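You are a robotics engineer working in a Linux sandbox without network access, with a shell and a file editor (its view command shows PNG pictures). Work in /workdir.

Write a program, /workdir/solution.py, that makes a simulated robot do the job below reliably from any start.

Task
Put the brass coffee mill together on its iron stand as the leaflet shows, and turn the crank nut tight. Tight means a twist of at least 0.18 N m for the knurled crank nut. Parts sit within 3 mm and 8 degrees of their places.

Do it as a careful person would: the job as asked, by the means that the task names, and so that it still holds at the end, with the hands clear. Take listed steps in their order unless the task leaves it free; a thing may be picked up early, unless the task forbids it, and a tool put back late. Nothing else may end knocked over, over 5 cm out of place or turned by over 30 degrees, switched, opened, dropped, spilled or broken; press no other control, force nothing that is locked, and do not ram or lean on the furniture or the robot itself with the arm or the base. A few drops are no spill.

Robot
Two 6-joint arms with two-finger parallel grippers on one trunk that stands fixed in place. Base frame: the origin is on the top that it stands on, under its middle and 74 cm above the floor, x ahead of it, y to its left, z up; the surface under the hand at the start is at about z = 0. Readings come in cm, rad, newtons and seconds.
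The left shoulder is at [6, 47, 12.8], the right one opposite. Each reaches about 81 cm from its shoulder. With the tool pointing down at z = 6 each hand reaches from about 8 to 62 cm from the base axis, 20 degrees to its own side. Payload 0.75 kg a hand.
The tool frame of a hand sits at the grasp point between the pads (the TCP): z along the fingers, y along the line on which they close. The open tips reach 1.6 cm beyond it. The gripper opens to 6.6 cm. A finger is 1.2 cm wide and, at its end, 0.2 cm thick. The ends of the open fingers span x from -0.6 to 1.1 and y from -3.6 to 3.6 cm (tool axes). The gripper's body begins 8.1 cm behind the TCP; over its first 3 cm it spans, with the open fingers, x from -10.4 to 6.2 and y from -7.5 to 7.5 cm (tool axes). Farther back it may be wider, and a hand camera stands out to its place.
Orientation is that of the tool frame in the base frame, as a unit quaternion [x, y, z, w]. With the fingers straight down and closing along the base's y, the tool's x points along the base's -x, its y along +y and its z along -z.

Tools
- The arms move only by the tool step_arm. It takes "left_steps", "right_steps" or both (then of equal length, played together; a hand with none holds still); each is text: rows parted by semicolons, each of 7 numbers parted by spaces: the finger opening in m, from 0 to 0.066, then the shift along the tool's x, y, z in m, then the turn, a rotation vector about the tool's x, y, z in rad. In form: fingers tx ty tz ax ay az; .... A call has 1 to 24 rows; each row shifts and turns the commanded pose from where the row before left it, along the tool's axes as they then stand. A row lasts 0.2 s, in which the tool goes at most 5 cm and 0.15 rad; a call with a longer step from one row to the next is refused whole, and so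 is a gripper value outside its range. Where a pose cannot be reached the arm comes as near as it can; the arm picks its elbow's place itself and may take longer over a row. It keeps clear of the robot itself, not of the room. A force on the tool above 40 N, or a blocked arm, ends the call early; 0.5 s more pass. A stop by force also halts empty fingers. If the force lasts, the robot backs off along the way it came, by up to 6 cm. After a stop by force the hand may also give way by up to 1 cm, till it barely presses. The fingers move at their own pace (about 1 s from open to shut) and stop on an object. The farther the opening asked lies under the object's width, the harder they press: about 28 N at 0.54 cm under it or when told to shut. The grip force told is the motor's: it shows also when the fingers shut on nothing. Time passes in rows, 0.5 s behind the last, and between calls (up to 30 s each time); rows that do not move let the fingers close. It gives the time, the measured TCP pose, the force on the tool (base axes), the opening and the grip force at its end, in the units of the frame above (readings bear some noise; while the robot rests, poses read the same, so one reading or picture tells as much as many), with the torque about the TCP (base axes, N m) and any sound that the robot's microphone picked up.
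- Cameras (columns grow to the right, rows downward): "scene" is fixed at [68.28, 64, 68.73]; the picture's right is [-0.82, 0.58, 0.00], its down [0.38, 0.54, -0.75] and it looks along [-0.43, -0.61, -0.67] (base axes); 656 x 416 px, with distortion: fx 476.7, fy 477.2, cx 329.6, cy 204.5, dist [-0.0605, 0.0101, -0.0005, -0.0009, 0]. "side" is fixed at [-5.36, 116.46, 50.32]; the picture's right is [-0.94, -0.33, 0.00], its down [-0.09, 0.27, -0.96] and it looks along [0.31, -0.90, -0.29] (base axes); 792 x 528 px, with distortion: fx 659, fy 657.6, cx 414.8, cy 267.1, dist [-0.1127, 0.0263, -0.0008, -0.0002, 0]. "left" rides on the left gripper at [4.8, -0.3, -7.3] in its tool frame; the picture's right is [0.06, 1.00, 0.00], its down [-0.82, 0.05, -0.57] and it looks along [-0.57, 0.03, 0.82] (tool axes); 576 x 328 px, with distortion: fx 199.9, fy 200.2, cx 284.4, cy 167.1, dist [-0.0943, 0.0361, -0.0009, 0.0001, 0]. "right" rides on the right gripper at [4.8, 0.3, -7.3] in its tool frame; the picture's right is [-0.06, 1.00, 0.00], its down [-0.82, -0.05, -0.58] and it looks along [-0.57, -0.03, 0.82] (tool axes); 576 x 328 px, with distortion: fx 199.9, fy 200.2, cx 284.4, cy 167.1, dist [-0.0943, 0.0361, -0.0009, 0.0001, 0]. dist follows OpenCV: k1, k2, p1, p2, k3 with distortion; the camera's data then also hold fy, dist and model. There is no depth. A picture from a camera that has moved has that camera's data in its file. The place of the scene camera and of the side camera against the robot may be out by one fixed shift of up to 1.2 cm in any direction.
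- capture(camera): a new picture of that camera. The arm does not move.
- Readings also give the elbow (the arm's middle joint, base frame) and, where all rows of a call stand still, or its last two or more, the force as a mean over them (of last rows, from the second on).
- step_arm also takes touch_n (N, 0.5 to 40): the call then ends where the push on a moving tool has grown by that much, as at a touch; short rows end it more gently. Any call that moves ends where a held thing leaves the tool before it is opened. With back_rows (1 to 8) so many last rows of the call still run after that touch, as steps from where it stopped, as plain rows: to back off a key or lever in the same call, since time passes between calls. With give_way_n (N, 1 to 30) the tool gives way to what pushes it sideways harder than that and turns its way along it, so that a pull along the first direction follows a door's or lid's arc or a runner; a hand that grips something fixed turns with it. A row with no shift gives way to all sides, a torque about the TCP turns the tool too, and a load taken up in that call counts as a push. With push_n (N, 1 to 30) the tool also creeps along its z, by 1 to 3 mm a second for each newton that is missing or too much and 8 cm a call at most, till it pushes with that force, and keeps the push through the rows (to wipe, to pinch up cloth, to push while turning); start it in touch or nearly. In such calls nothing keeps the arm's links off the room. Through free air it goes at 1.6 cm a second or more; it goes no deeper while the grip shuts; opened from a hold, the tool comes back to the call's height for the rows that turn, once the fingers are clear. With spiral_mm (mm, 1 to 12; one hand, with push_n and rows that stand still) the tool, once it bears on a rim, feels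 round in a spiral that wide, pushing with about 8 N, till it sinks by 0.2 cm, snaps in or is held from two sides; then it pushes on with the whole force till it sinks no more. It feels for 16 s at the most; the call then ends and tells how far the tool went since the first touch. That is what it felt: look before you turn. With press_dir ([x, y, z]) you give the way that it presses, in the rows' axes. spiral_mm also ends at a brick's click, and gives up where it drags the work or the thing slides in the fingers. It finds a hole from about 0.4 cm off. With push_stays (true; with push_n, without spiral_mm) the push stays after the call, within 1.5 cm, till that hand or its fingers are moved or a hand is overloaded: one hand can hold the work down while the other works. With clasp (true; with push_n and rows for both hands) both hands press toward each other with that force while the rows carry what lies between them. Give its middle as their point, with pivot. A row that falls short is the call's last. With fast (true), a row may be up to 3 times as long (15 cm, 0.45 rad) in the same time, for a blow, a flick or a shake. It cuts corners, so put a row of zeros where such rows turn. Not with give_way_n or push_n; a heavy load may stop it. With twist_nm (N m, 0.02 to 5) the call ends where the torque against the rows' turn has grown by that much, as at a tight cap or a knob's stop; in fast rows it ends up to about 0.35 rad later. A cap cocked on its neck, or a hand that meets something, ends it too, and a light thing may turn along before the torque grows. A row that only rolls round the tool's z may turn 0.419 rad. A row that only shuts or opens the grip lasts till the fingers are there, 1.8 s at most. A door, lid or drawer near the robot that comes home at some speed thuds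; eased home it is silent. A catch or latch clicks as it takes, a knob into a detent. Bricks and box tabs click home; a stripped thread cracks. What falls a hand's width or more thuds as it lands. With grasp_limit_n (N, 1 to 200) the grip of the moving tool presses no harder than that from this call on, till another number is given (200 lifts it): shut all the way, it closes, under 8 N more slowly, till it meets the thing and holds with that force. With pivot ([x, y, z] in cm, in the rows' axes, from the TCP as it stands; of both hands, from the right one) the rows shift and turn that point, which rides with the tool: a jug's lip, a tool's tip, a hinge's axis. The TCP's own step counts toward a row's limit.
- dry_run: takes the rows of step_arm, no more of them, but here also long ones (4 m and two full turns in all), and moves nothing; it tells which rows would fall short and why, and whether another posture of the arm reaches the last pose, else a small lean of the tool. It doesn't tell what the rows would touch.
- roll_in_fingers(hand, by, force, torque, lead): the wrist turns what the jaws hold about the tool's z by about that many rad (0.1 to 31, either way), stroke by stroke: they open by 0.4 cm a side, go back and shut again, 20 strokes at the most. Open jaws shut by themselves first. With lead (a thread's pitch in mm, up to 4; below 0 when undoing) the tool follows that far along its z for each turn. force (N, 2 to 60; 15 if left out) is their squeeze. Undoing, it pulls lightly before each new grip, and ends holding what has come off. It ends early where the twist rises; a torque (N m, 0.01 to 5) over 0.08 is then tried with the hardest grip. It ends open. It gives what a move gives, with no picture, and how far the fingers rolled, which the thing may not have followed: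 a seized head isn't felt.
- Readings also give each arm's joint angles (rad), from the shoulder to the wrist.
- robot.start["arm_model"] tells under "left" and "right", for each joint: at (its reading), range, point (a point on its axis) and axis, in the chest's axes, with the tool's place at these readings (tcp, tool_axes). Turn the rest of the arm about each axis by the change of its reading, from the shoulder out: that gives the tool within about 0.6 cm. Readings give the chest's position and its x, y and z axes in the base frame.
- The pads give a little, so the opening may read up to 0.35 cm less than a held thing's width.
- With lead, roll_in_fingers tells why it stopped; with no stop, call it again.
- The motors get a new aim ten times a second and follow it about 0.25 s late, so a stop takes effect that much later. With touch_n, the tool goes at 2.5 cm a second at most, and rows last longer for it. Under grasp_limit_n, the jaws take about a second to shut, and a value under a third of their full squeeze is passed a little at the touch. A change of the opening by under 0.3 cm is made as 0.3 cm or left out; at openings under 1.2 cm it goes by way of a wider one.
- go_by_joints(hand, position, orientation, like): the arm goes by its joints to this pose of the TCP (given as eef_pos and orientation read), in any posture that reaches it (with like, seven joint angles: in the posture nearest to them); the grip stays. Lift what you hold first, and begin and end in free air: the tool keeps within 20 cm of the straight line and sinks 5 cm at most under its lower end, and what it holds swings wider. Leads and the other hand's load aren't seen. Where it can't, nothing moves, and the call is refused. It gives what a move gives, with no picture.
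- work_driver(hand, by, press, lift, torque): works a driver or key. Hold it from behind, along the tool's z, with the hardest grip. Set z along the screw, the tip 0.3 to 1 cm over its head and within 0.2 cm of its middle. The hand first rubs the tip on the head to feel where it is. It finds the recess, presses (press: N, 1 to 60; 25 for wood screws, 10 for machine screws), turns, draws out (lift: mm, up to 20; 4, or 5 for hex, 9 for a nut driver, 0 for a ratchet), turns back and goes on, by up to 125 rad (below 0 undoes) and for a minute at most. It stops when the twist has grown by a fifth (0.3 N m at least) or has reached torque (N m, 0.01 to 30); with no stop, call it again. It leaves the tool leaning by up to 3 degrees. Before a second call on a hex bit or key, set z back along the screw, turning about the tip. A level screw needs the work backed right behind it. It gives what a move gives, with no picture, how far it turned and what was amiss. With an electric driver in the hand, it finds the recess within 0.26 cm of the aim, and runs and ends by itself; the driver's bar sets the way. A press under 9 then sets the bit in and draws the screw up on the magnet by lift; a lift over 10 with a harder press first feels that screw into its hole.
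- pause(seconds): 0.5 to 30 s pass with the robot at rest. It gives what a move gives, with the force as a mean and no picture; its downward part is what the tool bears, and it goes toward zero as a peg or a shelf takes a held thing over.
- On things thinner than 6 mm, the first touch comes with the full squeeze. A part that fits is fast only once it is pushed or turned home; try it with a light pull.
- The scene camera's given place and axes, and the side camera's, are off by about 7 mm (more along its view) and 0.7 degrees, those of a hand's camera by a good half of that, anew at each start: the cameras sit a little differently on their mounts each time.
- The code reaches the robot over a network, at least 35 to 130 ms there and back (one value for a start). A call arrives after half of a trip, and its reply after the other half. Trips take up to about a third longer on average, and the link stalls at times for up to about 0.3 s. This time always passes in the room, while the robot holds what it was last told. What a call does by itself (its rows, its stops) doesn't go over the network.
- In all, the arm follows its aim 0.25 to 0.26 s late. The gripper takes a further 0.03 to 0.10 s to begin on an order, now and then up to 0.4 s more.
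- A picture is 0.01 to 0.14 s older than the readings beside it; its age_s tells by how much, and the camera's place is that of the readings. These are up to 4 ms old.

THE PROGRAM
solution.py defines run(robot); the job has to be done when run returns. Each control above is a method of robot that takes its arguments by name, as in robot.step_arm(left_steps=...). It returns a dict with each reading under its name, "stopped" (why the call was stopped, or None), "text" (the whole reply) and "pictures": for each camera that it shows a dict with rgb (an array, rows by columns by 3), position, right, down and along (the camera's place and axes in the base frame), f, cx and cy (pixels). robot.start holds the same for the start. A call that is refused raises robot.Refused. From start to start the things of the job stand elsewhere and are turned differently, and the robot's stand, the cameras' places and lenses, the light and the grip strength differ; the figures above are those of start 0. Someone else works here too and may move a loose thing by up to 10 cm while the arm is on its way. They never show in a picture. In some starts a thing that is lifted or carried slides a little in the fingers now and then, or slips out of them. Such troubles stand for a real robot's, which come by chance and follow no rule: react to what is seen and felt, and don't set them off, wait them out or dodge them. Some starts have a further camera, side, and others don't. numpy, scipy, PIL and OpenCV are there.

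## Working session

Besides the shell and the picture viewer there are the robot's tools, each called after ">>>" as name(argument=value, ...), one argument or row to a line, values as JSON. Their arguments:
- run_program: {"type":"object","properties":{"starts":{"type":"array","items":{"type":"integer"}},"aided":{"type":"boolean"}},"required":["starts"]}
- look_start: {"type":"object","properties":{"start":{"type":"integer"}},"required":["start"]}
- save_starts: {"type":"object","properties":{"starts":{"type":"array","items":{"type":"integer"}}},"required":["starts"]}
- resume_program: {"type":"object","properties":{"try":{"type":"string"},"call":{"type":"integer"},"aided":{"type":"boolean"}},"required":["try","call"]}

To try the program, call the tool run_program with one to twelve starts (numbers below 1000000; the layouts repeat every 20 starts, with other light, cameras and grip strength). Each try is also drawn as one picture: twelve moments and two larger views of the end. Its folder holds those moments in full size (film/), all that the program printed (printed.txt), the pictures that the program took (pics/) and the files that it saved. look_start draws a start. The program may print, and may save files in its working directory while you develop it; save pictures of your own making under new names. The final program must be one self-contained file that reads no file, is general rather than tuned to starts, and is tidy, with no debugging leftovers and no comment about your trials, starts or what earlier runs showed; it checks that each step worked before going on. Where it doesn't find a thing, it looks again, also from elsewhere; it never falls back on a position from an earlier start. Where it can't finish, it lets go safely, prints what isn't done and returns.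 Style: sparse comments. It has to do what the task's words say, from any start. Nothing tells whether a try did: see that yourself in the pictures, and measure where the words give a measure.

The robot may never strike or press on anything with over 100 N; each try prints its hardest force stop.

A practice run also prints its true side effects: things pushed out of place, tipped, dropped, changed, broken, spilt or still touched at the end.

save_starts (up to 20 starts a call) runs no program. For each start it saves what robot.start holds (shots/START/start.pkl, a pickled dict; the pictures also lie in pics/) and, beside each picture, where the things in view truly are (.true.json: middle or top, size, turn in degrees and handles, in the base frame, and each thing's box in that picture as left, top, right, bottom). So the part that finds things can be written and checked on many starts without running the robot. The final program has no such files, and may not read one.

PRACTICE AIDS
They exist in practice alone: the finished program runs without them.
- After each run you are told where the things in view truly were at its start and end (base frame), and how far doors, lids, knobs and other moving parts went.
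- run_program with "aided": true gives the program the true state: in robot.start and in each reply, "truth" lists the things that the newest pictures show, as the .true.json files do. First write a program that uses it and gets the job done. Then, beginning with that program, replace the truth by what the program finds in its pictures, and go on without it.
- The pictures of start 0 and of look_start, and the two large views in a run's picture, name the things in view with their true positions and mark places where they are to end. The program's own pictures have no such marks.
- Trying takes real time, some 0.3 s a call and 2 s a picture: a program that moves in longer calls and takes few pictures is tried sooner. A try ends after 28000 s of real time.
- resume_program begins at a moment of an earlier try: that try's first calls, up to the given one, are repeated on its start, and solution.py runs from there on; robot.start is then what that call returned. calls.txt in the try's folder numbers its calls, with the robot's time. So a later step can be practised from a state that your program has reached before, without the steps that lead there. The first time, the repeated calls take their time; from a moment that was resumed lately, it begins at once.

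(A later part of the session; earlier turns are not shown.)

```bash
cd /workdir && ls && ls src dev runs && wc -l src/*.py dev/*.py && cat src/a_geom.py src/b_shapes.py src/b_sizes.py
```

```text
__pycache__
dev
mk.sh
pics
runs
shots
solution.py
src
start0
dev:
devlib.py
exp1.py
fv.pkl
kin0.py
lib0.py
lib1.py
obs5.pkl
plot.py
prof.py
sheet.py
t1.py
t2.py
t3.py
t4.py
t5.py
t6.py
t7.py
vis0.py

runs:
002_start10
003_start1
004_start11
005_start7
006_start12
007_start12
007_start6
008_start3

src:
a_geom.py
b_shapes.py
b_sizes.py
c_vision.py
d_arm.py
e_map.py
   92 src/a_geom.py
  101 src/b_shapes.py
   22 src/b_sizes.py
  141 src/c_vision.py
  166 src/d_arm.py
   53 src/e_map.py
   35 dev/devlib.py
  102 dev/exp1.py
   14 dev/kin0.py
   38 dev/lib0.py
   49 dev/lib1.py
   14 dev/plot.py
   13 dev/prof.py
    7 dev/sheet.py
   22 dev/t1.py
   25 dev/t2.py
   37 dev/t3.py
   37 dev/t4.py
   10 dev/t5.py
   64 dev/t6.py
   15 dev/t7.py
  161 dev/vis0.py
 1218 total
"""Assembles the brass coffee mill on its stand and tightens the crank nut. Lengths are in cm."""
import itertools

import cv2
import numpy as np
from scipy.optimize import linear_sum_assignment
from scipy.spatial.transform import Rotation

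rng = np.random.default_rng(0)
UP = np.array([0.0, 0.0, 1.0])
DEG = np.pi / 180


class Trouble(Exception):
    """A step did not work out."""


# ---------------------------------------------------------------- geometry

def unit(v):
    return v / (np.linalg.norm(v, axis=-1, keepdims=True) + 1e-12)


def norm(v):
    return float(np.linalg.norm(v))


def wrap(a, period=2 * np.pi):
    return (a + period / 2) % period - period / 2


def rot(v):
    return cv2.Rodrigues(np.array(v, float))[0]


def rotvec(R):
    return Rotation.from_matrix(R).as_rotvec()


def rot_y(a):
    c, s = np.cos(a), np.sin(a)
    return np.array([[c, 0, s], [0, 1, 0], [-s, 0, c]])


def rot_z(a):
    c, s = np.cos(a), np.sin(a)
    return np.array([[c, -s, 0], [s, c, 0], [0, 0, 1]])


def pose(p=(0, 0, 0), R=np.eye(3)):
    T = np.eye(4)
    T[:3, :3], T[:3, 3] = R, p
    return T


def inv(T):
    return pose(-T[:3, :3].T @ T[:3, 3], T[:3, :3].T)


def apply(T, P):
    return np.asarray(P, float) @ T[:3, :3].T + T[:3, 3]


def raised(T, dz):
    return pose((0, 0, dz)) @ T


def nudged(T, d):
    """T shifted by d[:3] and turned about its own origin by d[3:]."""
    return pose(T[:3, 3] + d[:3], rot(d[3:]) @ T[:3, :3])


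def swing(a, b):
    """The shortest rotation that takes direction a to direction b."""
    k = np.cross(a, b)
    return rot(unit(k) * np.arctan2(norm(k), np.dot(a, b)))


def tilt(T):
    return float(np.arccos(np.clip(T[2, 2], -1, 1)))


def heading(T):
    R = swing(T[:3, 2], UP) @ T[:3, :3]
    return float(np.arctan2(R[1, 0], R[0, 0]))


def attitude(yaw, lean):
    """Tool axes with the fingers down, leaning out towards yaw, and closing on a level line."""
    return rot_z(yaw) @ rot_y(np.pi - lean)


# ---------------------------------------------------------------- shapes

class Lathe:
    """A solid of revolution about an upright axis; outline is (radius, height), anticlockwise."""

    def __init__(self, outline, at=(0, 0, 0)):
        self.outline, self.at = outline, np.array(at, float)
        self.a = np.array(outline, float)
        self.e = np.roll(self.a, -1, 0) - self.a
        self.n = unit(self.e[:, ::-1] * [1, -1])

    def moved(self, dz):
        return Lathe(self.outline, self.at + dz * UP)

    def hits(self, eye, D):
        """For each ray eye + t D and each face, the least t at which they meet."""
        c, a, e, n = eye - self.at, self.a, self.e, self.n
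        w = (n * a).sum(1)
        u0, u1, k = w - n[:, 1] * c[2], -n[:, 1] * D[:, 2:], n[:, 0] ** 2
        A = k * (D[:, :2] ** 2).sum(1)[:, None] - u1 * u1
        B = k * (D[:, :2] @ c[:2])[:, None] - u0 * u1
        disc = B * B - A * (k * (c[:2] @ c[:2]) - u0 * u0)
        out = np.full(A.shape, np.inf)
        with np.errstate(all='ignore'):
            for sign in (1, -1):
                t = (sign * np.sqrt(np.maximum(disc, 0)) - B) / A
                r, z = np.hypot(c[0] + t * D[:, :1], c[1] + t * D[:, 1:2]), c[2] + t * D[:, 2:]
                f = ((r - a[:, 0]) * e[:, 0] + (z - a[:, 1]) * e[:, 1]) / (e * e).sum(1)
                on = (f >= 0) & (f <= 1) & (t > 0) & (np.abs(r * n[:, 0] + z * n[:, 1] - w) < 1e-3)
                out = np.where(on & (t < out), t, out)
        return out

    def lines(self, eye, density):
        """Points on outlines and creases as seen from the eye, their tangents, and which are outlines."""
        c = eye - self.at
        far, towards = np.hypot(c[0], c[1]) + 1e-9, np.arctan2(c[1], c[0])
        for (r, z), e, n1, n2 in zip(self.a, self.e, np.roll(self.n, 1, 0), self.n):
            step = np.hypot(far, c[2] - z) / density
            if r > 0:
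                phi = np.linspace(0, 2 * np.pi, max(12, int(2 * np.pi * r / step)), endpoint=False)
                f1, f2 = (n[0] * (far * np.cos(phi) - r) + n[1] * (c[2] - z) > 0 for n in (n1, n2))
                outline = (f1 != f2) & (n1[0] * n2[1] > n1[1] * n2[0])
                keep = outline | (f1 & f2 & (n1 @ n2 < 0.6))
                cos, sin = np.cos(phi[keep] + towards), np.sin(phi[keep] + towards)
                yield np.c_[r * cos, r * sin, z + 0 * cos] + self.at, np.c_[-sin, cos, 0 * cos], outline[keep]
            if n2[0] > 0.02 and abs(r - n2[1] * (c[2] - z) / n2[0]) < far:
                half = np.arccos((r - n2[1] * (c[2] - z) / n2[0]) / far)
                count = max(1, round(norm(e) / step))
                f = (np.arange(count) + 0.5) / count
                for phi in (towards + half, towards - half):
                    out = np.array([np.cos(phi), np.sin(phi)])
                    yield (np.c_[np.outer(r + f * e[0], out), z + f * e[1]] + self.at,
                           np.tile(unit(np.r_[e[0] * out, e[1]]), (count, 1)), np.ones(count, bool))


class Box:
    def __init__(self, low, high):
        self.low, self.high = np.array(low, float), np.array(high, float)

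    def moved(self, dz):
        return Box(self.low + dz * UP, self.high + dz * UP)

    def hits(self, eye, D):
        a, b = (self.low - eye) / (D + 1e-12), (self.high - eye) / (D + 1e-12)
        near, far = np.minimum(a, b).max(1), np.maximum(a, b).min(1)
        return np.where((near < far)[:, None], np.c_[near, far], np.inf)

    def lines(self, eye, density):
        ends = np.array([self.low, self.high])
        facing = np.array([eye < self.low, eye > self.high])
        for axis, s1, s2 in itertools.product(range(3), (0, 1), (0, 1)):
            i, j = (axis + 1) % 3, (axis + 2) % 3
            if facing[s1, i] or facing[s2, j]:
                count = max(1, round(np.ptp(ends[:, axis]) * density / norm(eye - ends.mean(0))))
                P = np.zeros((count, 3))
                P[:, i], P[:, j] = ends[s1, i], ends[s2, j]
                P[:, axis] = np.linspace(*ends[:, axis], 2 * count + 1)[1::2]
                yield P, np.tile(np.eye(3)[axis], (count, 1)), np.full(count, facing[s1, i] != facing[s2, j])


class Shape:
    def __init__(self, *solids):
        self.solids = solids

    def hits(self, eye, P):
        return np.hstack([solid.hits(eye, P - eye) for solid in self.solids])

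    def first_hit(self, eye, P):
        """How far along the way from the eye to each point the shape is first met."""
        return self.hits(eye, P).min(1)

    def edges(self, eye, density):
        """Visible edge points with their tangents and weights."""
        lines = [line for solid in self.solids for line in solid.lines(eye, density)]
        P, tangent, outline = (np.concatenate(column) for column in zip(*lines))
        gap = (self.hits(eye, P) - 1) * np.linalg.norm(P - eye, axis=1)[:, None]
        visible = gap.min(1) > -0.12
        outer = outline & ~((gap > 0.25) & np.isfinite(gap)).any(1)
        return P[visible], tangent[visible], (0.4 + 0.3 * outline + 0.3 * outer)[visible]


# Each part's origin is the middle of its foot.
SHAPES = {
    'stand': Shape(Lathe([(0, 0), (5.5, 0), (5.5, 0.8), (5.1, 1.2), (3.4, 1.5), (3.2, 3.6), (2.75, 3.6), (2.6, 3.4), (2.6, 1.3), (0, 1.3)])),
    'cup': Shape(Lathe([(0, 0), (2.35, 0), (2.55, 0.2), (2.55, 4.8), (2.3, 4.8), (2.3, 0.3), (0, 0.3)])),
    'housing': Shape(Lathe([(1.85, 0), (2.1, 0), (2.25, 0.2), (2.25, 0.6), (2.55, 0.6), (2.55, 2.6), (2.3, 2.6), (2.3, 1.2), (1.85, 1.2)]),
                     Lathe([(0.55, 0), (1.15, 0), (1.15, 1.2), (0.55, 1.2)])),
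    'spindle': Shape(Lathe([(0, 0), (0.5, 0), (0.5, 1), (1.4, 1), (1.4, 1.2), (0.7, 2.8), (0.5, 2.8), (0.5, 12), (0.3, 12), (0.3, 13.7), (0, 13.7)])),
    'ring': Shape(Lathe([(1.5, 0), (2.05, 0), (2.2, 0.15), (2.2, 2.25), (2.05, 2.4), (1.75, 2.4)])),
    'barrel': Shape(Lathe([(2.3, 0), (2.55, 0), (2.55, 7), (2.3, 7)])),
    'bearing': Shape(Lathe([(1.85, 0), (2.1, 0), (2.25, 0.2), (2.25, 0.5), (2.55, 0.5), (2.55, 0.9), (1.85, 0.9)]),
                     Lathe([(0.55, 0), (0.9, 0), (0.9, 2.6), (0.75, 2.8), (0.55, 2.8)])),
    'cover': Shape(Lathe([(1.0, 0), (2.55, 0), (2.55, 0.5), (2.3, 1.0), (1.8, 1.4), (1.0, 1.7)])),
    'crank': Shape(Lathe([(0, 0), (1.05, 0), (1.05, 0.9), (0, 0.9)]), Box((0.9, -0.55, 0), (7.9, 0.55, 0.35)),
                   Lathe([(0, 0.35), (0.6, 0.35), (0.85, 0.8), (0.85, 2.7), (0.5, 3.3), (0, 3.3)], (7.4, 0, 0))),
    'nut': Shape(Lathe([(0, 0), (1.3, 0), (1.3, 1.1), (0.9, 1.55), (0.45, 1.75), (0, 1.8)])),
}

# A finger's outline as its camera sees it, in the tool frame with the jaws shut, and the rest of what it hides.
FINGER = np.array([(1.88, 2.57, -3.76), (0.86, 0.04, 1.63), (-0.11, -0.01, 1.5), (-2.6, 0.7, -5.07)])
FINGER_SHADE = np.array([(2.6, 4.5, -4.6), (-3.2, 1.0, -6.5), (-1.0, 6.0, -6.5)])
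```

```bash
cd /workdir && cat src/c_vision.py src/d_arm.py
```

```text
# ---------------------------------------------------------------- vision

class View:
    """A picture with its lens data; T is the camera's pose."""

    def __init__(self, pic):
        self.img = pic['rgb'].astype(np.float32)
        u, _, vt = np.linalg.svd(np.column_stack([pic['right'], pic['down'], pic['along']]))
        self.T = pose(pic['position'], u @ vt)
        self.f = np.array([pic['f'], pic.get('fy', pic['f'])], float)
        self.c = np.array([pic['cx'], pic['cy']], float)
        self.dist = np.array(pic.get('dist', np.zeros(5)), float)
        self.size = np.array(self.img.shape[1::-1])
        self.hidden = np.zeros(self.img.shape[:2], np.float32)

    def project(self, P):
        q = (P - self.T[:3, 3]) @ self.T[:3, :3]
        z = np.maximum(q[..., 2], 1e-2)
        x, y = q[..., 0] / z, q[..., 1] / z
        r2 = np.minimum(x * x + y * y, 5.0)
        k1, k2, p1, p2, k3 = self.dist
        g = 1 + r2 * (k1 + r2 * (k2 + r2 * k3))
        return np.stack([x * g + 2 * p1 * x * y + p2 * (r2 + 2 * x * x),
                         y * g + p1 * (r2 + 2 * y * y) + 2 * p2 * x * y], -1) * self.f + self.c

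    def rays(self, uv):
        K = np.array([[self.f[0], 0, self.c[0]], [0, self.f[1], self.c[1]], [0, 0, 1]])
        n = cv2.undistortPointsIter(np.array(uv, float).reshape(-1, 1, 2), K, self.dist, None, None, (3, 20, 1e-6))
        return unit(np.c_[n.reshape(-1, 2), np.ones(len(n))]) @ self.T[:3, :3].T

    def at(self, img, uv):
        uv = np.asarray(uv, np.float32)
        grid = uv.reshape(-1, uv.shape[-2], 2)
        out = cv2.remap(img, grid, None, cv2.INTER_LINEAR, borderMode=cv2.BORDER_REPLICATE)
        return out.reshape(uv.shape[:-1] + img.shape[2:])

    def shows(self, uv, behind_fingers=True):
        inside = ((uv > 2) & (uv < self.size - 3)).all(-1)
        return inside & (self.at(self.hidden, uv) < 0.5) if behind_fingers else inside

    def mask_fingers(self, tool, width):
        for side in (-1, 1):
            outline = np.vstack([FINGER_SHADE[0], FINGER, FINGER_SHADE[1:]]) * [1, side, 1] + [0, side * width / 2, 0]
            fine = np.vstack([np.linspace(a, b, 8) for a, b in zip(outline, np.roll(outline, -1, 0))])
            cv2.fillPoly(self.hidden, [np.rint(self.project(apply(tool, fine))).astype(np.int32)], 1.0)
        self.hidden = cv2.dilate(self.hidden, np.ones((5, 5), np.uint8))


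class Fit:
    """A shape's pose in one picture, with its information matrix and the share of its edges found."""

    def __init__(self, T, info, score, seen):
        self.T, self.info, self.score, self.seen = T, info, score, seen


def edge_strength(view, uv, normal, reach):
    """Edge strength along each point's normal, every half pixel from -reach to reach."""
    s = np.arange(-reach - 1, reach + 1.01, 0.5)
    line = uv[:, None] + normal[:, None] * s[:, None]
    along = (normal[:, ::-1] * [1, -1])[:, None]
    before, on, after = (view.at(view.img, line + k * along) for k in (-1.2, 0, 1.2))
    I = (before + on + after) / 3
    across = np.linalg.norm(I[:, 3:-1] - I[:, 1:-3], axis=2)
    sideways = np.linalg.norm((after - before)[:, 2:-2], axis=2)
    gain = 10 / np.sqrt(I[:, 2:-2].mean(2) + 10)
    return across * gain, np.maximum(across - 0.5 * sideways, 0) * gain


def fit(view, shape, T, spread, others=(), held=False, tries=1500):
    """Fits a shape's edges to a picture. spread is a root of the covariance of the guess T."""
    spread = np.diag(spread) if np.ndim(spread) == 1 else spread
    prior = np.linalg.inv(spread @ spread.T)
    moved = np.zeros(6)
    reach = None
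    for last in (0, 0, 0, 0, 1):
        eye = view.T[:3, 3]
        P, tangent, weight = shape.edges(apply(inv(T), eye), view.f[0] / (3.0 if reach is None else 2.0))
        P, tangent = apply(T, P), tangent @ T[:3, :3].T
        uv = view.project(P)
        ok = view.shows(uv, not held) if len(P) else np.zeros(0, bool)
        for other, where in others:
            ok[ok] = other.first_hit(apply(inv(where), eye), apply(inv(where), P[ok])) > 0.98
        if ok.sum() < 12:
            return Fit(T, np.zeros((6, 6)), 0.0, 0)
        P, tangent, weight, uv = P[ok], tangent[ok], weight[ok], uv[ok]
        normal = unit(view.project(P + 0.01 * tangent) - uv)[:, ::-1] * [1, -1]
        J = np.stack([((view.project(P + 0.01 * e) - uv) * normal).sum(1) * 100 for e in np.eye(3)], 1)
        J = np.c_[J, np.cross(P - T[:3, 3], J)]
        sway = np.sqrt(((J @ spread) ** 2).sum(1).mean())
        reach = int(np.clip(2.5 * sway + 2, 3, 30)) if reach is None else max(2, reach // 3)
        strength, clean = edge_strength(view, uv, normal, reach)
        likely = clean / (clean + 15)
        d = np.zeros(6)
        if reach > 2:
            offsets = np.arange(len(P)) * likely.shape[1]
            scale = min(1.0, reach / (2.5 * sway))
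            for level in range(4):
                guesses = d + rng.normal(size=(tries, 6)) @ spread.T * scale * 0.55 ** level
                guesses[0] = d
                table = cv2.GaussianBlur(likely, (0, 1), max(0.5, reach / 4 * 0.55 ** level)) * weight[:, None]
                index = np.clip(2 * (guesses @ J.T + reach) + 0.5, 0, likely.shape[1] - 1).astype(np.int32)
                cost = (((guesses + moved) @ prior) * (guesses + moved)).sum(1)
                d = guesses[(table.take(index + offsets).sum(1) / weight.sum() - 0.003 * cost).argmax()]
        a, b, c = strength[:, :-2], strength[:, 1:-1], strength[:, 2:]
        peak = (b > a) & (b >= c)
        place = (np.arange(1, b.shape[1] + 1) + peak * 0.5 * (a - c) / np.minimum(a - 2 * b + c, -1e-6)) / 2 - reach
        for width in (1.5, 1.0, 0.7, 0.7, 0.55, 0.55):
            p = peak * likely[:, 1:-1] ** 2 * np.exp(-0.5 * ((place - (J @ d)[:, None]) / width) ** 2)
            total = p.sum(1) + 1e-9
            w = weight * total / (total + 0.08)
            info = (J * w[:, None]).T @ J
            d = np.linalg.solve(info + prior, J.T @ (w * (p * place).sum(1) / total) - prior @ moved)
        moved += d
        T = nudged(T, d)
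        if reach == 2 and np.abs(J @ d).max() < 0.7:
            break
    result = Fit(T, info, w.sum() / weight.sum(), weight.sum())
    result.uv, result.w = uv + normal * (J @ d)[:, None], w / weight  # DEV
    return result


def find_fingers(views, width):
    """Shift of the fingers from where the camera's given mount puts them; views are in the tool frame."""
    P, tangent = [], []
    for side in (-1, 1):
        corners = FINGER * [1, side, 1] + [0, side * width / 2, 0]
        for a, b, n in zip(corners, corners[1:], (24, 6, 24)):
            P.append(np.linspace(a, b, n + 2)[1:-1])
            tangent.append(np.tile(unit(a - b) * side, (n, 1)))
    P, tangent = np.vstack(P), np.vstack(tangent)
    view, light = views[0], np.mean([np.sqrt(v.img.max(2)) for v in views], 0)
    normal = unit(view.project(P + 0.01 * tangent) - view.project(P))[:, ::-1] * [1, -1]
    shift = np.zeros(3)
    for spread, gap in ((0.5, 4), (0.2, 2.5), (0.08, 1.5), (0.03, 0.8), (0.012, 0.6)):
        guesses = shift + rng.normal(size=(2000, 3)) * spread
        uv = view.project(P + guesses[:, None])
        contrast = np.clip(view.at(light, uv + normal * gap) - view.at(light, uv - normal * gap), -3, 6).mean(1)
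        shift = guesses[contrast.argmax()]
    return shift


# ---------------------------------------------------------------- arm

UPPER, FORE, HAND, KINK = 30.594, 30.0, 19.97, 0.1974
Q_LOW = np.array([-2.9, -1.6, 0.5, -2.0, 0.3, -2.9])
Q_HIGH = np.array([2.9, 1.17, 2.75, 2.0, 2.12, 2.9])
STIFFNESS = np.array([43, 265, 227, 10.4, 37, 10.4])  # N m / rad
SLACK = np.array([5, 8, 10, 2, 2, 3]) * 1e-3  # how far friction lets each joint trail
# Doubt about the joints' zeros, their sag under gravity and the turn of the camera on its mount.
FLAW_SD = np.array([0.02, 0.02, 0.025, 0.05, 0.04, 0.05, 0.02, 0.02, 0.015, 0.008, 0.008, 0.008])


def chain(shoulder, q):
    """The tool's pose, and a point and the direction of each joint's axis."""
    A = rot_z(q[0])
    F = A @ rot_y(q[1] + q[2])
    G = F @ rot_z(q[3])
    R = G @ rot_y(q[4]) @ rot_z(q[5])
    elbow = shoulder + A @ rot_y(q[1] + KINK)[:, 2] * UPPER
    wrist = elbow + F[:, 2] * FORE
    return (pose(wrist + R[:, 2] * HAND, R), np.array([shoulder, shoulder, elbow, wrist, wrist, wrist]),
            np.array([UP, A[:, 1], A[:, 1], F[:, 2], G[:, 1], R[:, 2]]))


def solve(shoulder, T):
    """Joint angles for a tool pose, elbow up; the arm is stretched out where the pose is too far."""
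    w = T[:3, 3] - T[:3, 2] * HAND - shoulder
    d = np.clip(norm(w), 2.0, UPPER + FORE)
    turn, slope = np.arctan2(w[1], w[0]), np.arctan2(np.hypot(w[0], w[1]), w[2])
    a = slope - np.arccos(min(1, (UPPER ** 2 + d * d - FORE ** 2) / (2 * UPPER * d)))
    b = slope + np.arccos(min(1, (FORE ** 2 + d * d - UPPER ** 2) / (2 * FORE * d)))
    M = (rot_z(turn) @ rot_y(b)).T @ T[:3, :3]
    return np.array([turn, a - KINK, b - a + KINK, np.arctan2(M[1, 2], M[0, 2]),
                     np.arccos(np.clip(M[2, 2], -1, 1)), np.arctan2(M[2, 1], -M[2, 0])])


def flaw_basis(q):
    """How the joints' true angles depend on the arm's flaws."""
    B = np.eye(6, 9)
    B[1, 6] = (UPPER * np.sin(q[1] + KINK) + FORE * np.sin(q[1] + q[2])) / 50
    B[2, 7] = np.sin(q[1] + q[2])
    B[4, 8] = np.sin(q[1] + q[2] + q[4])
    return B


class Arm:
    def __init__(self, robot, side):
        self.robot, self.side = robot, side
        start = robot.start
        self.shoulder = np.array(start['arm_model'][side]['point'][1]) + start['chest position']
        self.flaws = np.zeros(12)
        self.read(start)
        self.aim, self.lag, self.way = self.q.copy(), np.zeros(6), np.zeros(6)
        self.opening = self.width
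        self.mount = inv(self.reading) @ View(start['pictures'][side]).T

    def read(self, reply):
        self.reply = reply
        R = Rotation.from_quat(reply[self.side + '_orientation']).as_matrix()
        self.reading = pose(reply[self.side + '_eef_pos'], R)
        self.q = solve(self.shoulder, self.reading)
        self.width = reply[self.side + '_width']

    def true_chain(self, q):
        return chain(self.shoulder, q + flaw_basis(q) @ self.flaws[:9])

    @property
    def tool(self):
        return self.true_chain(self.q)[0]

    def camera(self, q):
        """The camera's pose, turned on its mount about the grasp point, where the fingers fix it."""
        return self.true_chain(q)[0] @ pose(R=rot(self.flaws[9:])) @ self.mount

    def jacobian(self, q, point):
        _, points, axes = self.true_chain(q)
        return np.vstack([np.cross(axes, point - points).T, axes.T])

    def joints(self, T):
        true = solve(self.shoulder, T)
        q = true - flaw_basis(true) @ self.flaws[:9]
        return true - flaw_basis(q) @ self.flaws[:9]

    def reaches(self, T):
        q = self.joints(T)
        return bool(((q > Q_LOW) & (q < Q_HIGH)).all()) and q[2] + flaw_basis(q)[2] @ self.flaws[:9] > 0.4

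    def play(self, aims, **options):
        """Sends the arm through these joint aims, one row each; says whether it ran through."""
        rows = []
        for aim in aims:
            a, b = (chain(self.shoulder, q)[0] for q in (self.aim, aim))
            step = inv(a) @ b
            turn = rotvec(step[:3, :3])
            n = int(max(norm(step[:3, 3]) / 4.8, norm(turn) / 0.145)) + 1
            for i in range(n):
                rows.append(np.r_[self.opening / 100, rot(-turn * i / n) @ step[:3, 3] / n / 100, turn / n])
            self.aim = np.array(aim)
        for k in range(0, len(rows), 24):
            text = '; '.join(' '.join('%.7f' % v for v in row) for row in rows[k:k + 24])
            self.read(self.robot.step_arm(**{self.side + '_steps': text}, **options))
            if self.reply['stopped']:
                self.resync()
                return False
        return True

    def resync(self):
        self.aim, self.lag, self.way = self.q.copy(), np.zeros(6), np.zeros(6)

    def follow(self, path, free=True):
        """Moves through these joint angles, leading each joint by as much as it trails."""
        aims, last = [], self.q
        for q in path:
            way = np.where(np.abs(q - last) > 6e-4, np.sign(q - last), self.way)
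            self.lag = self.lag + (way - self.way) * SLACK
            self.way, last = way, q
            aims.append(q + self.lag)
        done = self.play(aims)
        if done and free:
            self.lag = self.aim - self.q
            if np.abs(self.lag).max() > 0.08:
                self.resync()
                return False
        return done

    def line(self, T, step=2.0):
        """Joint angles along the straight way to T."""
        now = self.tool
        d = np.r_[T[:3, 3] - now[:3, 3], rotvec(T[:3, :3] @ now[:3, :3].T)]
        n = int(max(norm(d[:3]) / step, norm(d[3:]) / (0.04 * step))) + 1
        return [self.joints(nudged(now, d * (i + 1) / n)) for i in range(n)]

    def wrist_step(self, q, point, shift):
        """The change of the light wrist joints that shifts a point of the tool sideways."""
        J = self.jacobian(q, apply(self.true_chain(q)[0], point))[[0, 1, 5], 3:]
        return np.r_[0, 0, 0, np.linalg.solve(J.T @ J + 1e-3 * np.eye(3), J.T @ np.r_[shift[:2], 0])]

    def settle(self, T, point=(0, 0, 0), within=0.05, height=0.12):
        """Brings a point of the tool to where it lies in the pose T."""
        for _ in range(7):
            now = self.tool
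            miss = apply(T, point) - apply(now, point)
            skew = norm(rotvec(T[:3, :3] @ now[:3, :3].T))
            if abs(miss[2]) > height or norm(miss[:2]) > 0.3 or skew > 1.2 * DEG:
                self.follow(self.line(T, 1.5))
            elif norm(miss[:2]) > within:
                self.follow([self.q + self.wrist_step(self.q, point, miss)])
            else:
                break
        return norm(apply(T, point) - apply(self.tool, point))

    def jaws(self, opening, **options):
        self.opening = float(np.clip(opening, 0, 6.6))
        return self.play([self.aim], **options)

    def look(self):
        view = View(self.robot.capture(camera=self.side)['pictures'][self.side])
        view.arm, view.q, view.T = self, self.q.copy(), self.camera(self.q)
        view.mask_fingers(self.tool, self.width)
        return view

    def find_mount(self, views):
        for view in views:
            view.T = self.mount
        self.mount = pose(-find_fingers(views, self.width)) @ self.mount
```

```bash
cd /workdir && cat src/e_map.py dev/devlib.py dev/exp1.py mk.sh
```

```text
# ---------------------------------------------------------------- map

class Spot:
    """A resting pose of a part, refined by every sighting until the part is moved."""

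    def __init__(self, T, floor=None):
        self.T, self.floor = T, floor


class Survey:
    """Estimates the parts' poses together with the flaws of both arms from all sightings."""

    NOISE = np.diag([0.12, 0.12, 0.12, 0.009, 0.009, 0.009]) ** 2

    def __init__(self, arms):
        self.arms, self.sightings = arms, []

    def add(self, view, found, spot):
        info = np.linalg.inv(np.linalg.inv(found.info / 4 + 1e-3 * np.eye(6)) + self.NOISE)
        self.sightings.append((view.arm, view.q, inv(view.T) @ found.T, info, spot))

    def update(self):
        spots = list({id(s[4]): s[4] for s in self.sightings}.values())
        column = {id(spot): 24 + 6 * i for i, spot in enumerate(spots)}
        for _ in range(3):
            H, g = np.eye(24 + 6 * len(spots)) * 1e-3, np.zeros(24 + 6 * len(spots))
            H[:24, :24] += np.diag(np.tile(FLAW_SD, 2) ** -2)
            g[:24] -= np.concatenate([arm.flaws / FLAW_SD ** 2 for arm in self.arms])
            for arm, q, seen, info, spot in self.sightings:
                T, tool = arm.camera(q) @ seen, arm.true_chain(q)[0]
                miss = np.r_[spot.T[:3, 3] - T[:3, 3], np.cross(T[:3, 2], spot.T[:3, 2])]
                level = np.eye(6)
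                level[3:, 3:] -= np.outer(T[:3, 2], T[:3, 2])
                mount = np.vstack([np.cross(tool[:3, :3].T, T[:3, 3] - tool[:3, 3]).T, tool[:3, :3]])
                J = level @ np.hstack([arm.jacobian(q, T[:3, 3]) @ flaw_basis(q), mount, -np.eye(6)])
                index = np.r_[12 * self.arms.index(arm) + np.arange(12), column[id(spot)] + np.arange(6)]
                W = info / (1 + miss @ info @ miss / 12)
                H[np.ix_(index, index)] += J.T @ W @ J
                g[index] += J.T @ W @ miss
            for spot in spots:
                if spot.floor is not None:
                    index = column[id(spot)] + np.arange(2, 5)
                    weight = np.array([0.03, 0.002, 0.002]) ** -2
                    H[index, index] += weight
                    g[index] += weight * np.r_[spot.floor - spot.T[2, 3], np.cross(spot.T[:3, 2], UP)[:2]]
            self.covariance = np.linalg.inv(H)
            d = self.covariance @ g
            for i, arm in enumerate(self.arms):
                arm.flaws = arm.flaws + d[12 * i:12 * i + 12]
            for spot in spots:
                spot.T = nudged(spot.T, d[column[id(spot)]:][:6])



# ---- DEV helpers
import pickle, time
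np.set_printoptions(suppress=True, linewidth=200, precision=2)
NAMES = dict(stand='iron mill stand', cup='brass grounds cup', housing='brass burr housing', spindle='steel burr spindle', ring='steel ring burr', barrel='engraved hopper barrel', bearing='spoked spindle bearing', cover='domed mill cover', crank='brass mill crank', nut='knurled crank nut')
SHORT = {v: k for k, v in NAMES.items()}
HEIGHT = dict(stand=3.6, cup=4.8, housing=2.6, spindle=13.7, ring=2.4, barrel=7.0, bearing=2.8, cover=1.7, crank=3.3, nut=1.8)
LOG, TRUTH, TAG = [], {}, ['']
class Spy:
    def __init__(s, robot):
        s.robot, s.start, s.Refused, s.n = robot, robot.start, robot.Refused, 0
        s.last = robot.start; s.note(robot.start)
    def note(s, r):
        for t in r.get('truth') or []:
            if t['name'] in SHORT: TRUTH[SHORT[t['name']]] = t
    def __getattr__(s, name):
        def call(**kw):
            r = getattr(s.robot, name)(**kw); s.n += 1; s.note(r)
            if 'left_eef_pos' in r: s.last = r
            if r.get('stopped'): print('   STOPPED', name, r['stopped'])
            snd = [l for l in r.get('text', '').split('\n') if not l.startswith(('left', 'right', 'chest', 't:', 'taken')) and l != r.get('stopped')]
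            if snd: print('   TEXT', snd)
            if name == 'capture':
                c = kw['camera']
                LOG.append(dict(tag=TAG[0], call=s.n, cam=c, pic=r['pictures'][c], truth={k: dict(v) for k, v in TRUTH.items()}, read={k: v for k, v in s.last.items() if k not in ('pictures', 'truth', 'text')}))
            return r
        return call
def dump(): pickle.dump(LOG, open('log.pkl', 'wb'))
def tstr(n):
    t = TRUTH[n]; return '%s c%s tilt %s yaw %s z%s' % (n, t['centre'], t['tilt'], t['yaw'], t['foot_top_z'])
def tpose(n, truth=None):
    t = (truth or TRUTH)[n]; c = np.array(t['centre'], float); c[2] -= HEIGHT[n] / 2
    R = rot_z(t['yaw'] * DEG)
    if n == 'crank': c -= R[:, 0] * 3.6
    return pose(c, R)

def overlay(view, fits):
    im = cv2.resize(view.img.astype(np.uint8), None, fx=3, fy=3, interpolation=cv2.INTER_CUBIC)
    for f in fits:
        if not hasattr(f, 'uv'): continue
        for (u, v), w in zip(f.uv, f.w):
            cv2.circle(im, (int(((u + .5) * 3 - .5) * 16), int(((v + .5) * 3 - .5) * 16)), 14, (0, 255, 0) if w > 0.5 else (0, 100, 255), -1, cv2.LINE_AA, 4)
    cv2.imwrite('ov_%03d.jpg' % len(LOG), cv2.cvtColor(np.ascontiguousarray(im[::-1, ::-1][150:, 380:-380]), cv2.COLOR_RGB2BGR))

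def run(robot):
    try: main(Spy(robot))
    finally: dump()

def main(robot):
    arms = [Arm(robot, 'left'), Arm(robot, 'right')]
    L, R = arms
    for a in arms:
        a.find_mount([View(robot.start['pictures'][a.side])]); print(a.mount[:3, 3])
    S = Survey(arms)
    def az(a, p): return np.arctan2(p[1] - a.shoulder[1], p[0] - a.shoulder[0])
    def sight(a, names, wide=False):
        v = a.look(); fs = []
        for n in names:
            T = tpose(n)
            f = max((fit(v, SHAPES[n], T, [.9, .9, .6, .06, .06, 1e-3] if wide else [.3, .3, .3, .02, .02, 1e-3]) for _ in range(4 if wide else 1)), key=lambda f: f.score)
            print('   sight', a.side, n, f.T[:3, 3] - T[:3, 3], '%.1f' % (tilt(f.T) / DEG), '%.2f' % f.score); fs.append(f)
            if f.score > 0.55: S.add(v, f, spots.setdefault(n, Spot(T, T[2, 3])))
        S.update(); overlay(v, fs)
    spots = {}
    def park(a):
        a.follow(a.line(raised(a.tool, max(0, 24 - a.tool[2, 3]))))
        p = np.array([20, a.shoulder[1] * 0.6, 27]); a.follow(a.line(pose(p, attitude(az(a, p), 0.2)), 3))
    def over(a, p, lean, z, back=0):
        R_ = attitude(az(a, p), lean * DEG)
        return pose(np.r_[p[:2], z] - back * R_[:, 2], R_)
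    park(R)
    for a, names in ((L, ['barrel', 'cup', 'stand']), (R, ['ring', 'stand'])):
        for k, n in enumerate(names):
            for lean, z in ((0, 17), (30, 14)):
                a.follow(a.line(over(a, tpose(n)[:3, 3], lean, z, 2), 3)); TAG[0] = 'calib ' + n
                sight(a, [n], k == 0)
        park(a); print(a.flaws / DEG)
    placed = ['stand']
    def tower():
        z0 = TRUTH['stand']['foot_top_z'][0]
        return Shape(*[s.moved(TRUTH[n]['foot_top_z'][0] - z0) for n in placed for s in SHAPES[n].solids])
    def lower(a, point, dz, steps, guard=True):
        line = apply(a.tool, point)
        for k in range(steps):
            now = a.tool; q = a.joints(raised(now, -dz))
            if guard is True or k < guard: q = q + a.wrist_step(q, point, line - apply(now, point))
            z0 = apply(now, point)[2]
            lag = a.lag.copy()
            a.follow([q])
            p = apply(a.tool, point)
            print('     lower', p - line, 'lag', a.lag * 1e3, 'F', a.reply[a.side + '_contact_force'], a.width)
            if z0 - p[2] < 0.3 * dz and k: stall += 1
            else: stall = 0
            if stall >= 3: break
    for a, n, zg, lean, w, zh in ((L, 'cup', 4.2, 20, 6.6, 5.6), (L, 'housing', 2.4, 20, 6.6, 8.0), (R, 'spindle', 8.0, 30, 3.0, 10.5)):
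        T = tpose(n); p = T[:3, 3]
        a.jaws(w)
        a.follow(a.line(over(a, p, lean, 24), 3))
        G = over(a, p, lean, p[2] + zg)
        G[:3, 3] -= G[:3, 0] * 0.35
        pre = raised(G, 3.5) if n != 'spindle' else nudged(G, np.r_[-4 * G[:3, 2], 0, 0, 0])
        a.follow(a.line(pre)); TAG[0] = 'pre ' + n
        v = a.look(); f = fit(v, SHAPES[n], T, [.3, .3, .3, .02, .02, 1e-3]); overlay(v, [f])
        print('pick', n, f.T[:3, 3] - p, f.score, tstr(n))
        G[:3, 3] += f.T[:3, 3] - p
        print(' settle', a.settle(G, within=0.08, height=0.2))
        a.jaws(0); print(' width', a.width, a.reply[a.side + '_grip_force'], tstr(n))
        hold = inv(a.tool) @ f.T
        a.follow(a.line(raised(a.tool, 4), 1.0)); TAG[0] = 'held ' + n
        v = a.look(); f = fit(v, SHAPES[n], a.tool @ hold, [.2, .2, .2, .05, .05, 1e-3], held=True); overlay(v, [f])
        print(' held', (inv(a.tool) @ f.T)[:3, 3] - hold[:3, 3], f.score, f.T[:3, 3], tilt(f.T) / DEG, tstr(n)); hold = inv(a.tool) @ f.T
        a.follow(a.line(raised(a.tool, 13 - f.T[2, 3])))
        stand = tpose('stand')
        def target(base, z):
            part = a.tool @ hold
            Rw = rot_z(az(a, base[:3, 3]) - az(a, part[:3, 3])) @ swing(part[:3, 2], UP) @ part[:3, :3]
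            return pose(np.r_[base[:2, 3], z], Rw) @ inv(hold)
        a.follow(a.line(target(stand, 13), 3)); a.follow(a.line(target(stand, zh), 1.5))
        for k in range(4):
            TAG[0] = 'hover ' + n
            v = a.look(); stand = tpose('stand')
            f = fit(v, SHAPES[n], a.tool @ hold, [.1, .1, .1, .03, .03, 1e-3], held=True); hold = inv(a.tool) @ f.T
            g = fit(v, tower(), stand, [.3, .3, .2, .01, .01, 1e-3], others=[(SHAPES[n], f.T)]); overlay(v, [f, g])
            axis = g.T[:3, 3] + g.T[:3, 2] * (f.T[2, 3] - g.T[2, 3] - 0.8)
            print(' hover', (f.T[:3, 3] - axis)[:2], 'tower', g.T[:3, 3], '%.1f %.1f' % (tilt(f.T) / DEG, tilt(g.T) / DEG), '%.2f %.2f' % (f.score, g.score), tstr(n), tstr('stand'))
            if norm((f.T[:3, 3] - axis)[:2]) < 0.06: break
            print(' settle', a.settle(target(pose(axis), zh), hold[:3, 3], height=0.4))
        lower(a, hold[:3, 3], 0.3, 22, 4)
        TAG[0] = 'seated ' + n; a.look(); print(' pressed', tstr(n), tstr('stand'))
        a.resync(); a.aim = a.aim
        a.jaws(w); TAG[0] = 'released ' + n; a.look(); print(' released', tstr(n))
        placed.append(n)
        a.follow(a.line(raised(a.tool, 3) if n != 'spindle' else nudged(a.tool, np.r_[-5 * a.tool[:3, 2], 0, 0, 0]), 1))
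        a.look()
        if n != 'cup': park(a)
        else: a.follow(a.line(raised(a.tool, 10)))
    print([tstr(n) for n in placed])
#!/bin/bash
# usage: mk.sh extra files...
cd /workdir; cat src/*.py "$@" > solution.py; python3 -m py_compile solution.py
```

```bash
cd /workdir && sed -i 's/self.opening = self.width$/self.opening = min(self.width, 6.6)/' src/d_arm.py && ./mk.sh dev/devlib.py dev/exp1.py && echo ok
```

```text
ok
```

>>> run_program(
  starts=[3],
  aided=true,
)

```text
start 3: the program ran to its end; ended at 181 s after 197 calls; force stops 0; side effects: none; picture: runs/009_start3/film.png
truly, at the start (base frame, cm): iron mill stand middle [29.0, -3.0, 3.0], turned -90.0 degrees; brass grounds cup middle [21.7, 12.3, 3.6], turned -41.0 degrees; brass burr housing middle [24.0, 20.0, 2.5], turned -90.0 degrees; steel burr spindle middle [39.0, -16.0, 8.4], turned -90.0 degrees; steel ring burr middle [18.7, -8.8, 2.4], turned -43.0 degrees; engraved hopper barrel middle [42.4, -3.8, 4.7], turned -88.0 degrees; spoked spindle bearing middle [37.4, 20.6, 2.6], turned -54.0 degrees; domed mill cover middle [24.0, -26.0, 2.1], turned -90.0 degrees; brass mill crank middle [38.6, -24.5, 2.9], turned 0.0 degrees; knurled crank nut middle [34.1, -11.7, 2.1], turned -105.0 degrees; white prep board middle [32.0, -3.0, 1.3], turned -90.0 degrees; coffee mill leaflet middle [58.3, -4.5, 13.3], turned -90.0 degrees; olive soap middle [39.0, -46.0, 1.4], turned -90.0 degrees; oblong dish middle [31.0, -46.0, 1.0], turned -90.0 degrees
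truly, at the end (base frame, cm): iron mill stand middle [31.1, -1.6, 3.0], turned -92.0 degrees; brass grounds cup middle [31.0, -1.4, 5.9], turned -49.0 degrees; brass burr housing middle [26.0, -7.3, 3.8], turned -41.0 degrees; steel burr spindle middle [38.7, 10.1, 2.1], turned -39.0 degrees; steel ring burr middle [20.6, -7.1, 2.4], turned -45.0 degrees; engraved hopper barrel middle [44.4, -2.9, 4.7], turned -90.0 degrees; spoked spindle bearing middle [40.2, 21.7, 2.6], turned -56.0 degrees; domed mill cover middle [25.3, -24.5, 2.1], turned -92.0 degrees; brass mill crank middle [39.9, -23.4, 2.9], turned -2.0 degrees; knurled crank nut middle [35.9, -10.5, 2.1], turned -106.0 degrees; oblong dish middle [31.0, -46.0, 1.0], turned -90.0 degrees; olive soap middle [39.0, -46.0, 1.4], turned -90.0 degrees; white prep board middle [34.1, -1.7, 1.3], turned -92.0 degrees
: 2']
 settle 0.4229721463401374
 hover [-0.04  0.18] tower [31.37 -2.13  1.37] 0.5 0.8 0.67 0.31 spindle c[30.7, -1.9, 17.6] tilt 3 yaw -67.0 z[10.7, 24.5] stand c[31.1, -1.6, 3.0] tilt 0 yaw -92.0 z[1.2, 4.8]
   TEXT ['stops so far: 2']
   TEXT ['stops so far: 2']
   TEXT ['stops so far: 2']
   TEXT ['stops so far: 2']
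   TEXT ['stops so far: 2']
   TEXT ['stops so far: 2']
   TEXT ['stops so far: 2']
 settle 0.484436550394515
 hover [-0.54 -0.41] tower [31.53 -1.94  1.16] 0.5 0.4 0.67 0.26 spindle c[30.5, -2.2, 16.8] tilt 2 yaw -67.0 z[9.9, 23.8] stand c[31.1, -1.6, 3.0] tilt 0 yaw -92.0 z[1.2, 4.8]
   TEXT ['stops so far: 2']
   TEXT ['stops so far: 2']
   TEXT ['stops so far: 2']
 settle 0.28031380394061034
   TEXT ['stops so far: 2']
     lower [-0.   -0.03 -0.46] lag [-6.81 -0.4   6.77  5.47 -0.75 -3.65] F [-0.2, 2.4, 2.2] 0.91
   TEXT ['stops so far: 2']
     lower [ 0.05  0.02 -0.79] lag [-7.28 -3.64 10.65  8.49 -3.49 -5.27] F [0.1, 0.4, 0.8] 0.91
   TEXT ['stops so far: 2']
     lower [-0.   -0.1  -1.15] lag [-6.08 -2.9   8.85  8.13 -4.8  -7.28] F [1.1, 0.0, 2.2] 0.91
   TEXT ['stops so far: 2']
     lower [ 0.02 -0.02 -1.27] lag [-4.85 -1.12 11.36  5.72 -8.56 -3.32] F [0.4, 0.7, 1.2] 0.91
   TEXT ['stops so far: 2']
     lower [ 0.09  0.08 -1.42] lag [-5.37  0.85 11.33  7.62 -3.77 -5.28] F [0.2, 1.8, 2.8] 0.91
   TEXT ['stops so far: 2']
     lower [ 0.13  0.13 -1.62] lag [-4.55  1.32 13.12  5.91 -3.45 -3.52] F [0.5, 1.7, 3.0] 0.91
   TEXT ['stops so far: 2']
     lower [ 0.17  0.18 -1.82] lag [-4.86  1.23 16.05  7.35 -4.6  -4.46] F [1.2, 1.9, 6.2] 0.91
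   TEXT ['stops so far: 2']
     lower [ 0.23  0.36 -1.83] lag [-5.84  4.29 18.29  8.66 -0.53 -6.69] F [0.3, 4.2, 7.6] 0.91
   TEXT ['stops so far: 2']
     lower [ 0.35  0.51 -1.87] lag [-5.    5.62 22.51  7.37  1.54 -5.81] F [2.0, 4.4, 8.8] 0.91
   TEXT ['stops so far: 2']
     lower [ 0.38  0.63 -1.89] lag [-3.99  9.91 22.9   2.81  5.09 -1.24] F [1.4, 4.6, 10.7] 0.91
 pressed spindle c[31.3, -1.4, 15.6] tilt 3 yaw -66.0 z[8.7, 22.6] stand c[31.1, -1.6, 3.0] tilt 0 yaw -92.0 z[1.2, 4.8]
   TEXT ['stops so far: 2']
 released spindle c[38.7, 10.1, 2.1] tilt 95 yaw -39.0 z[-0.1, 4.3]
   TEXT ['stops so far: 2']
   TEXT ['stops so far: 2']
   TEXT ['stops so far: 2']
['stand c[31.1, -1.6, 3.0] tilt 0 yaw -92.0 z[1.2, 4.8]', 'cup c[31.0, -1.4, 5.9] tilt 11 yaw -49.0 z[2.9, 8.8]', 'housing c[26.0, -7.3, 3.8] tilt 90 yaw -41.0 z[0.3, 7.2]', 'spindle c[38.7, 10.1, 2.1] tilt 95 yaw -39.0 z[-0.1, 4.3]']
```

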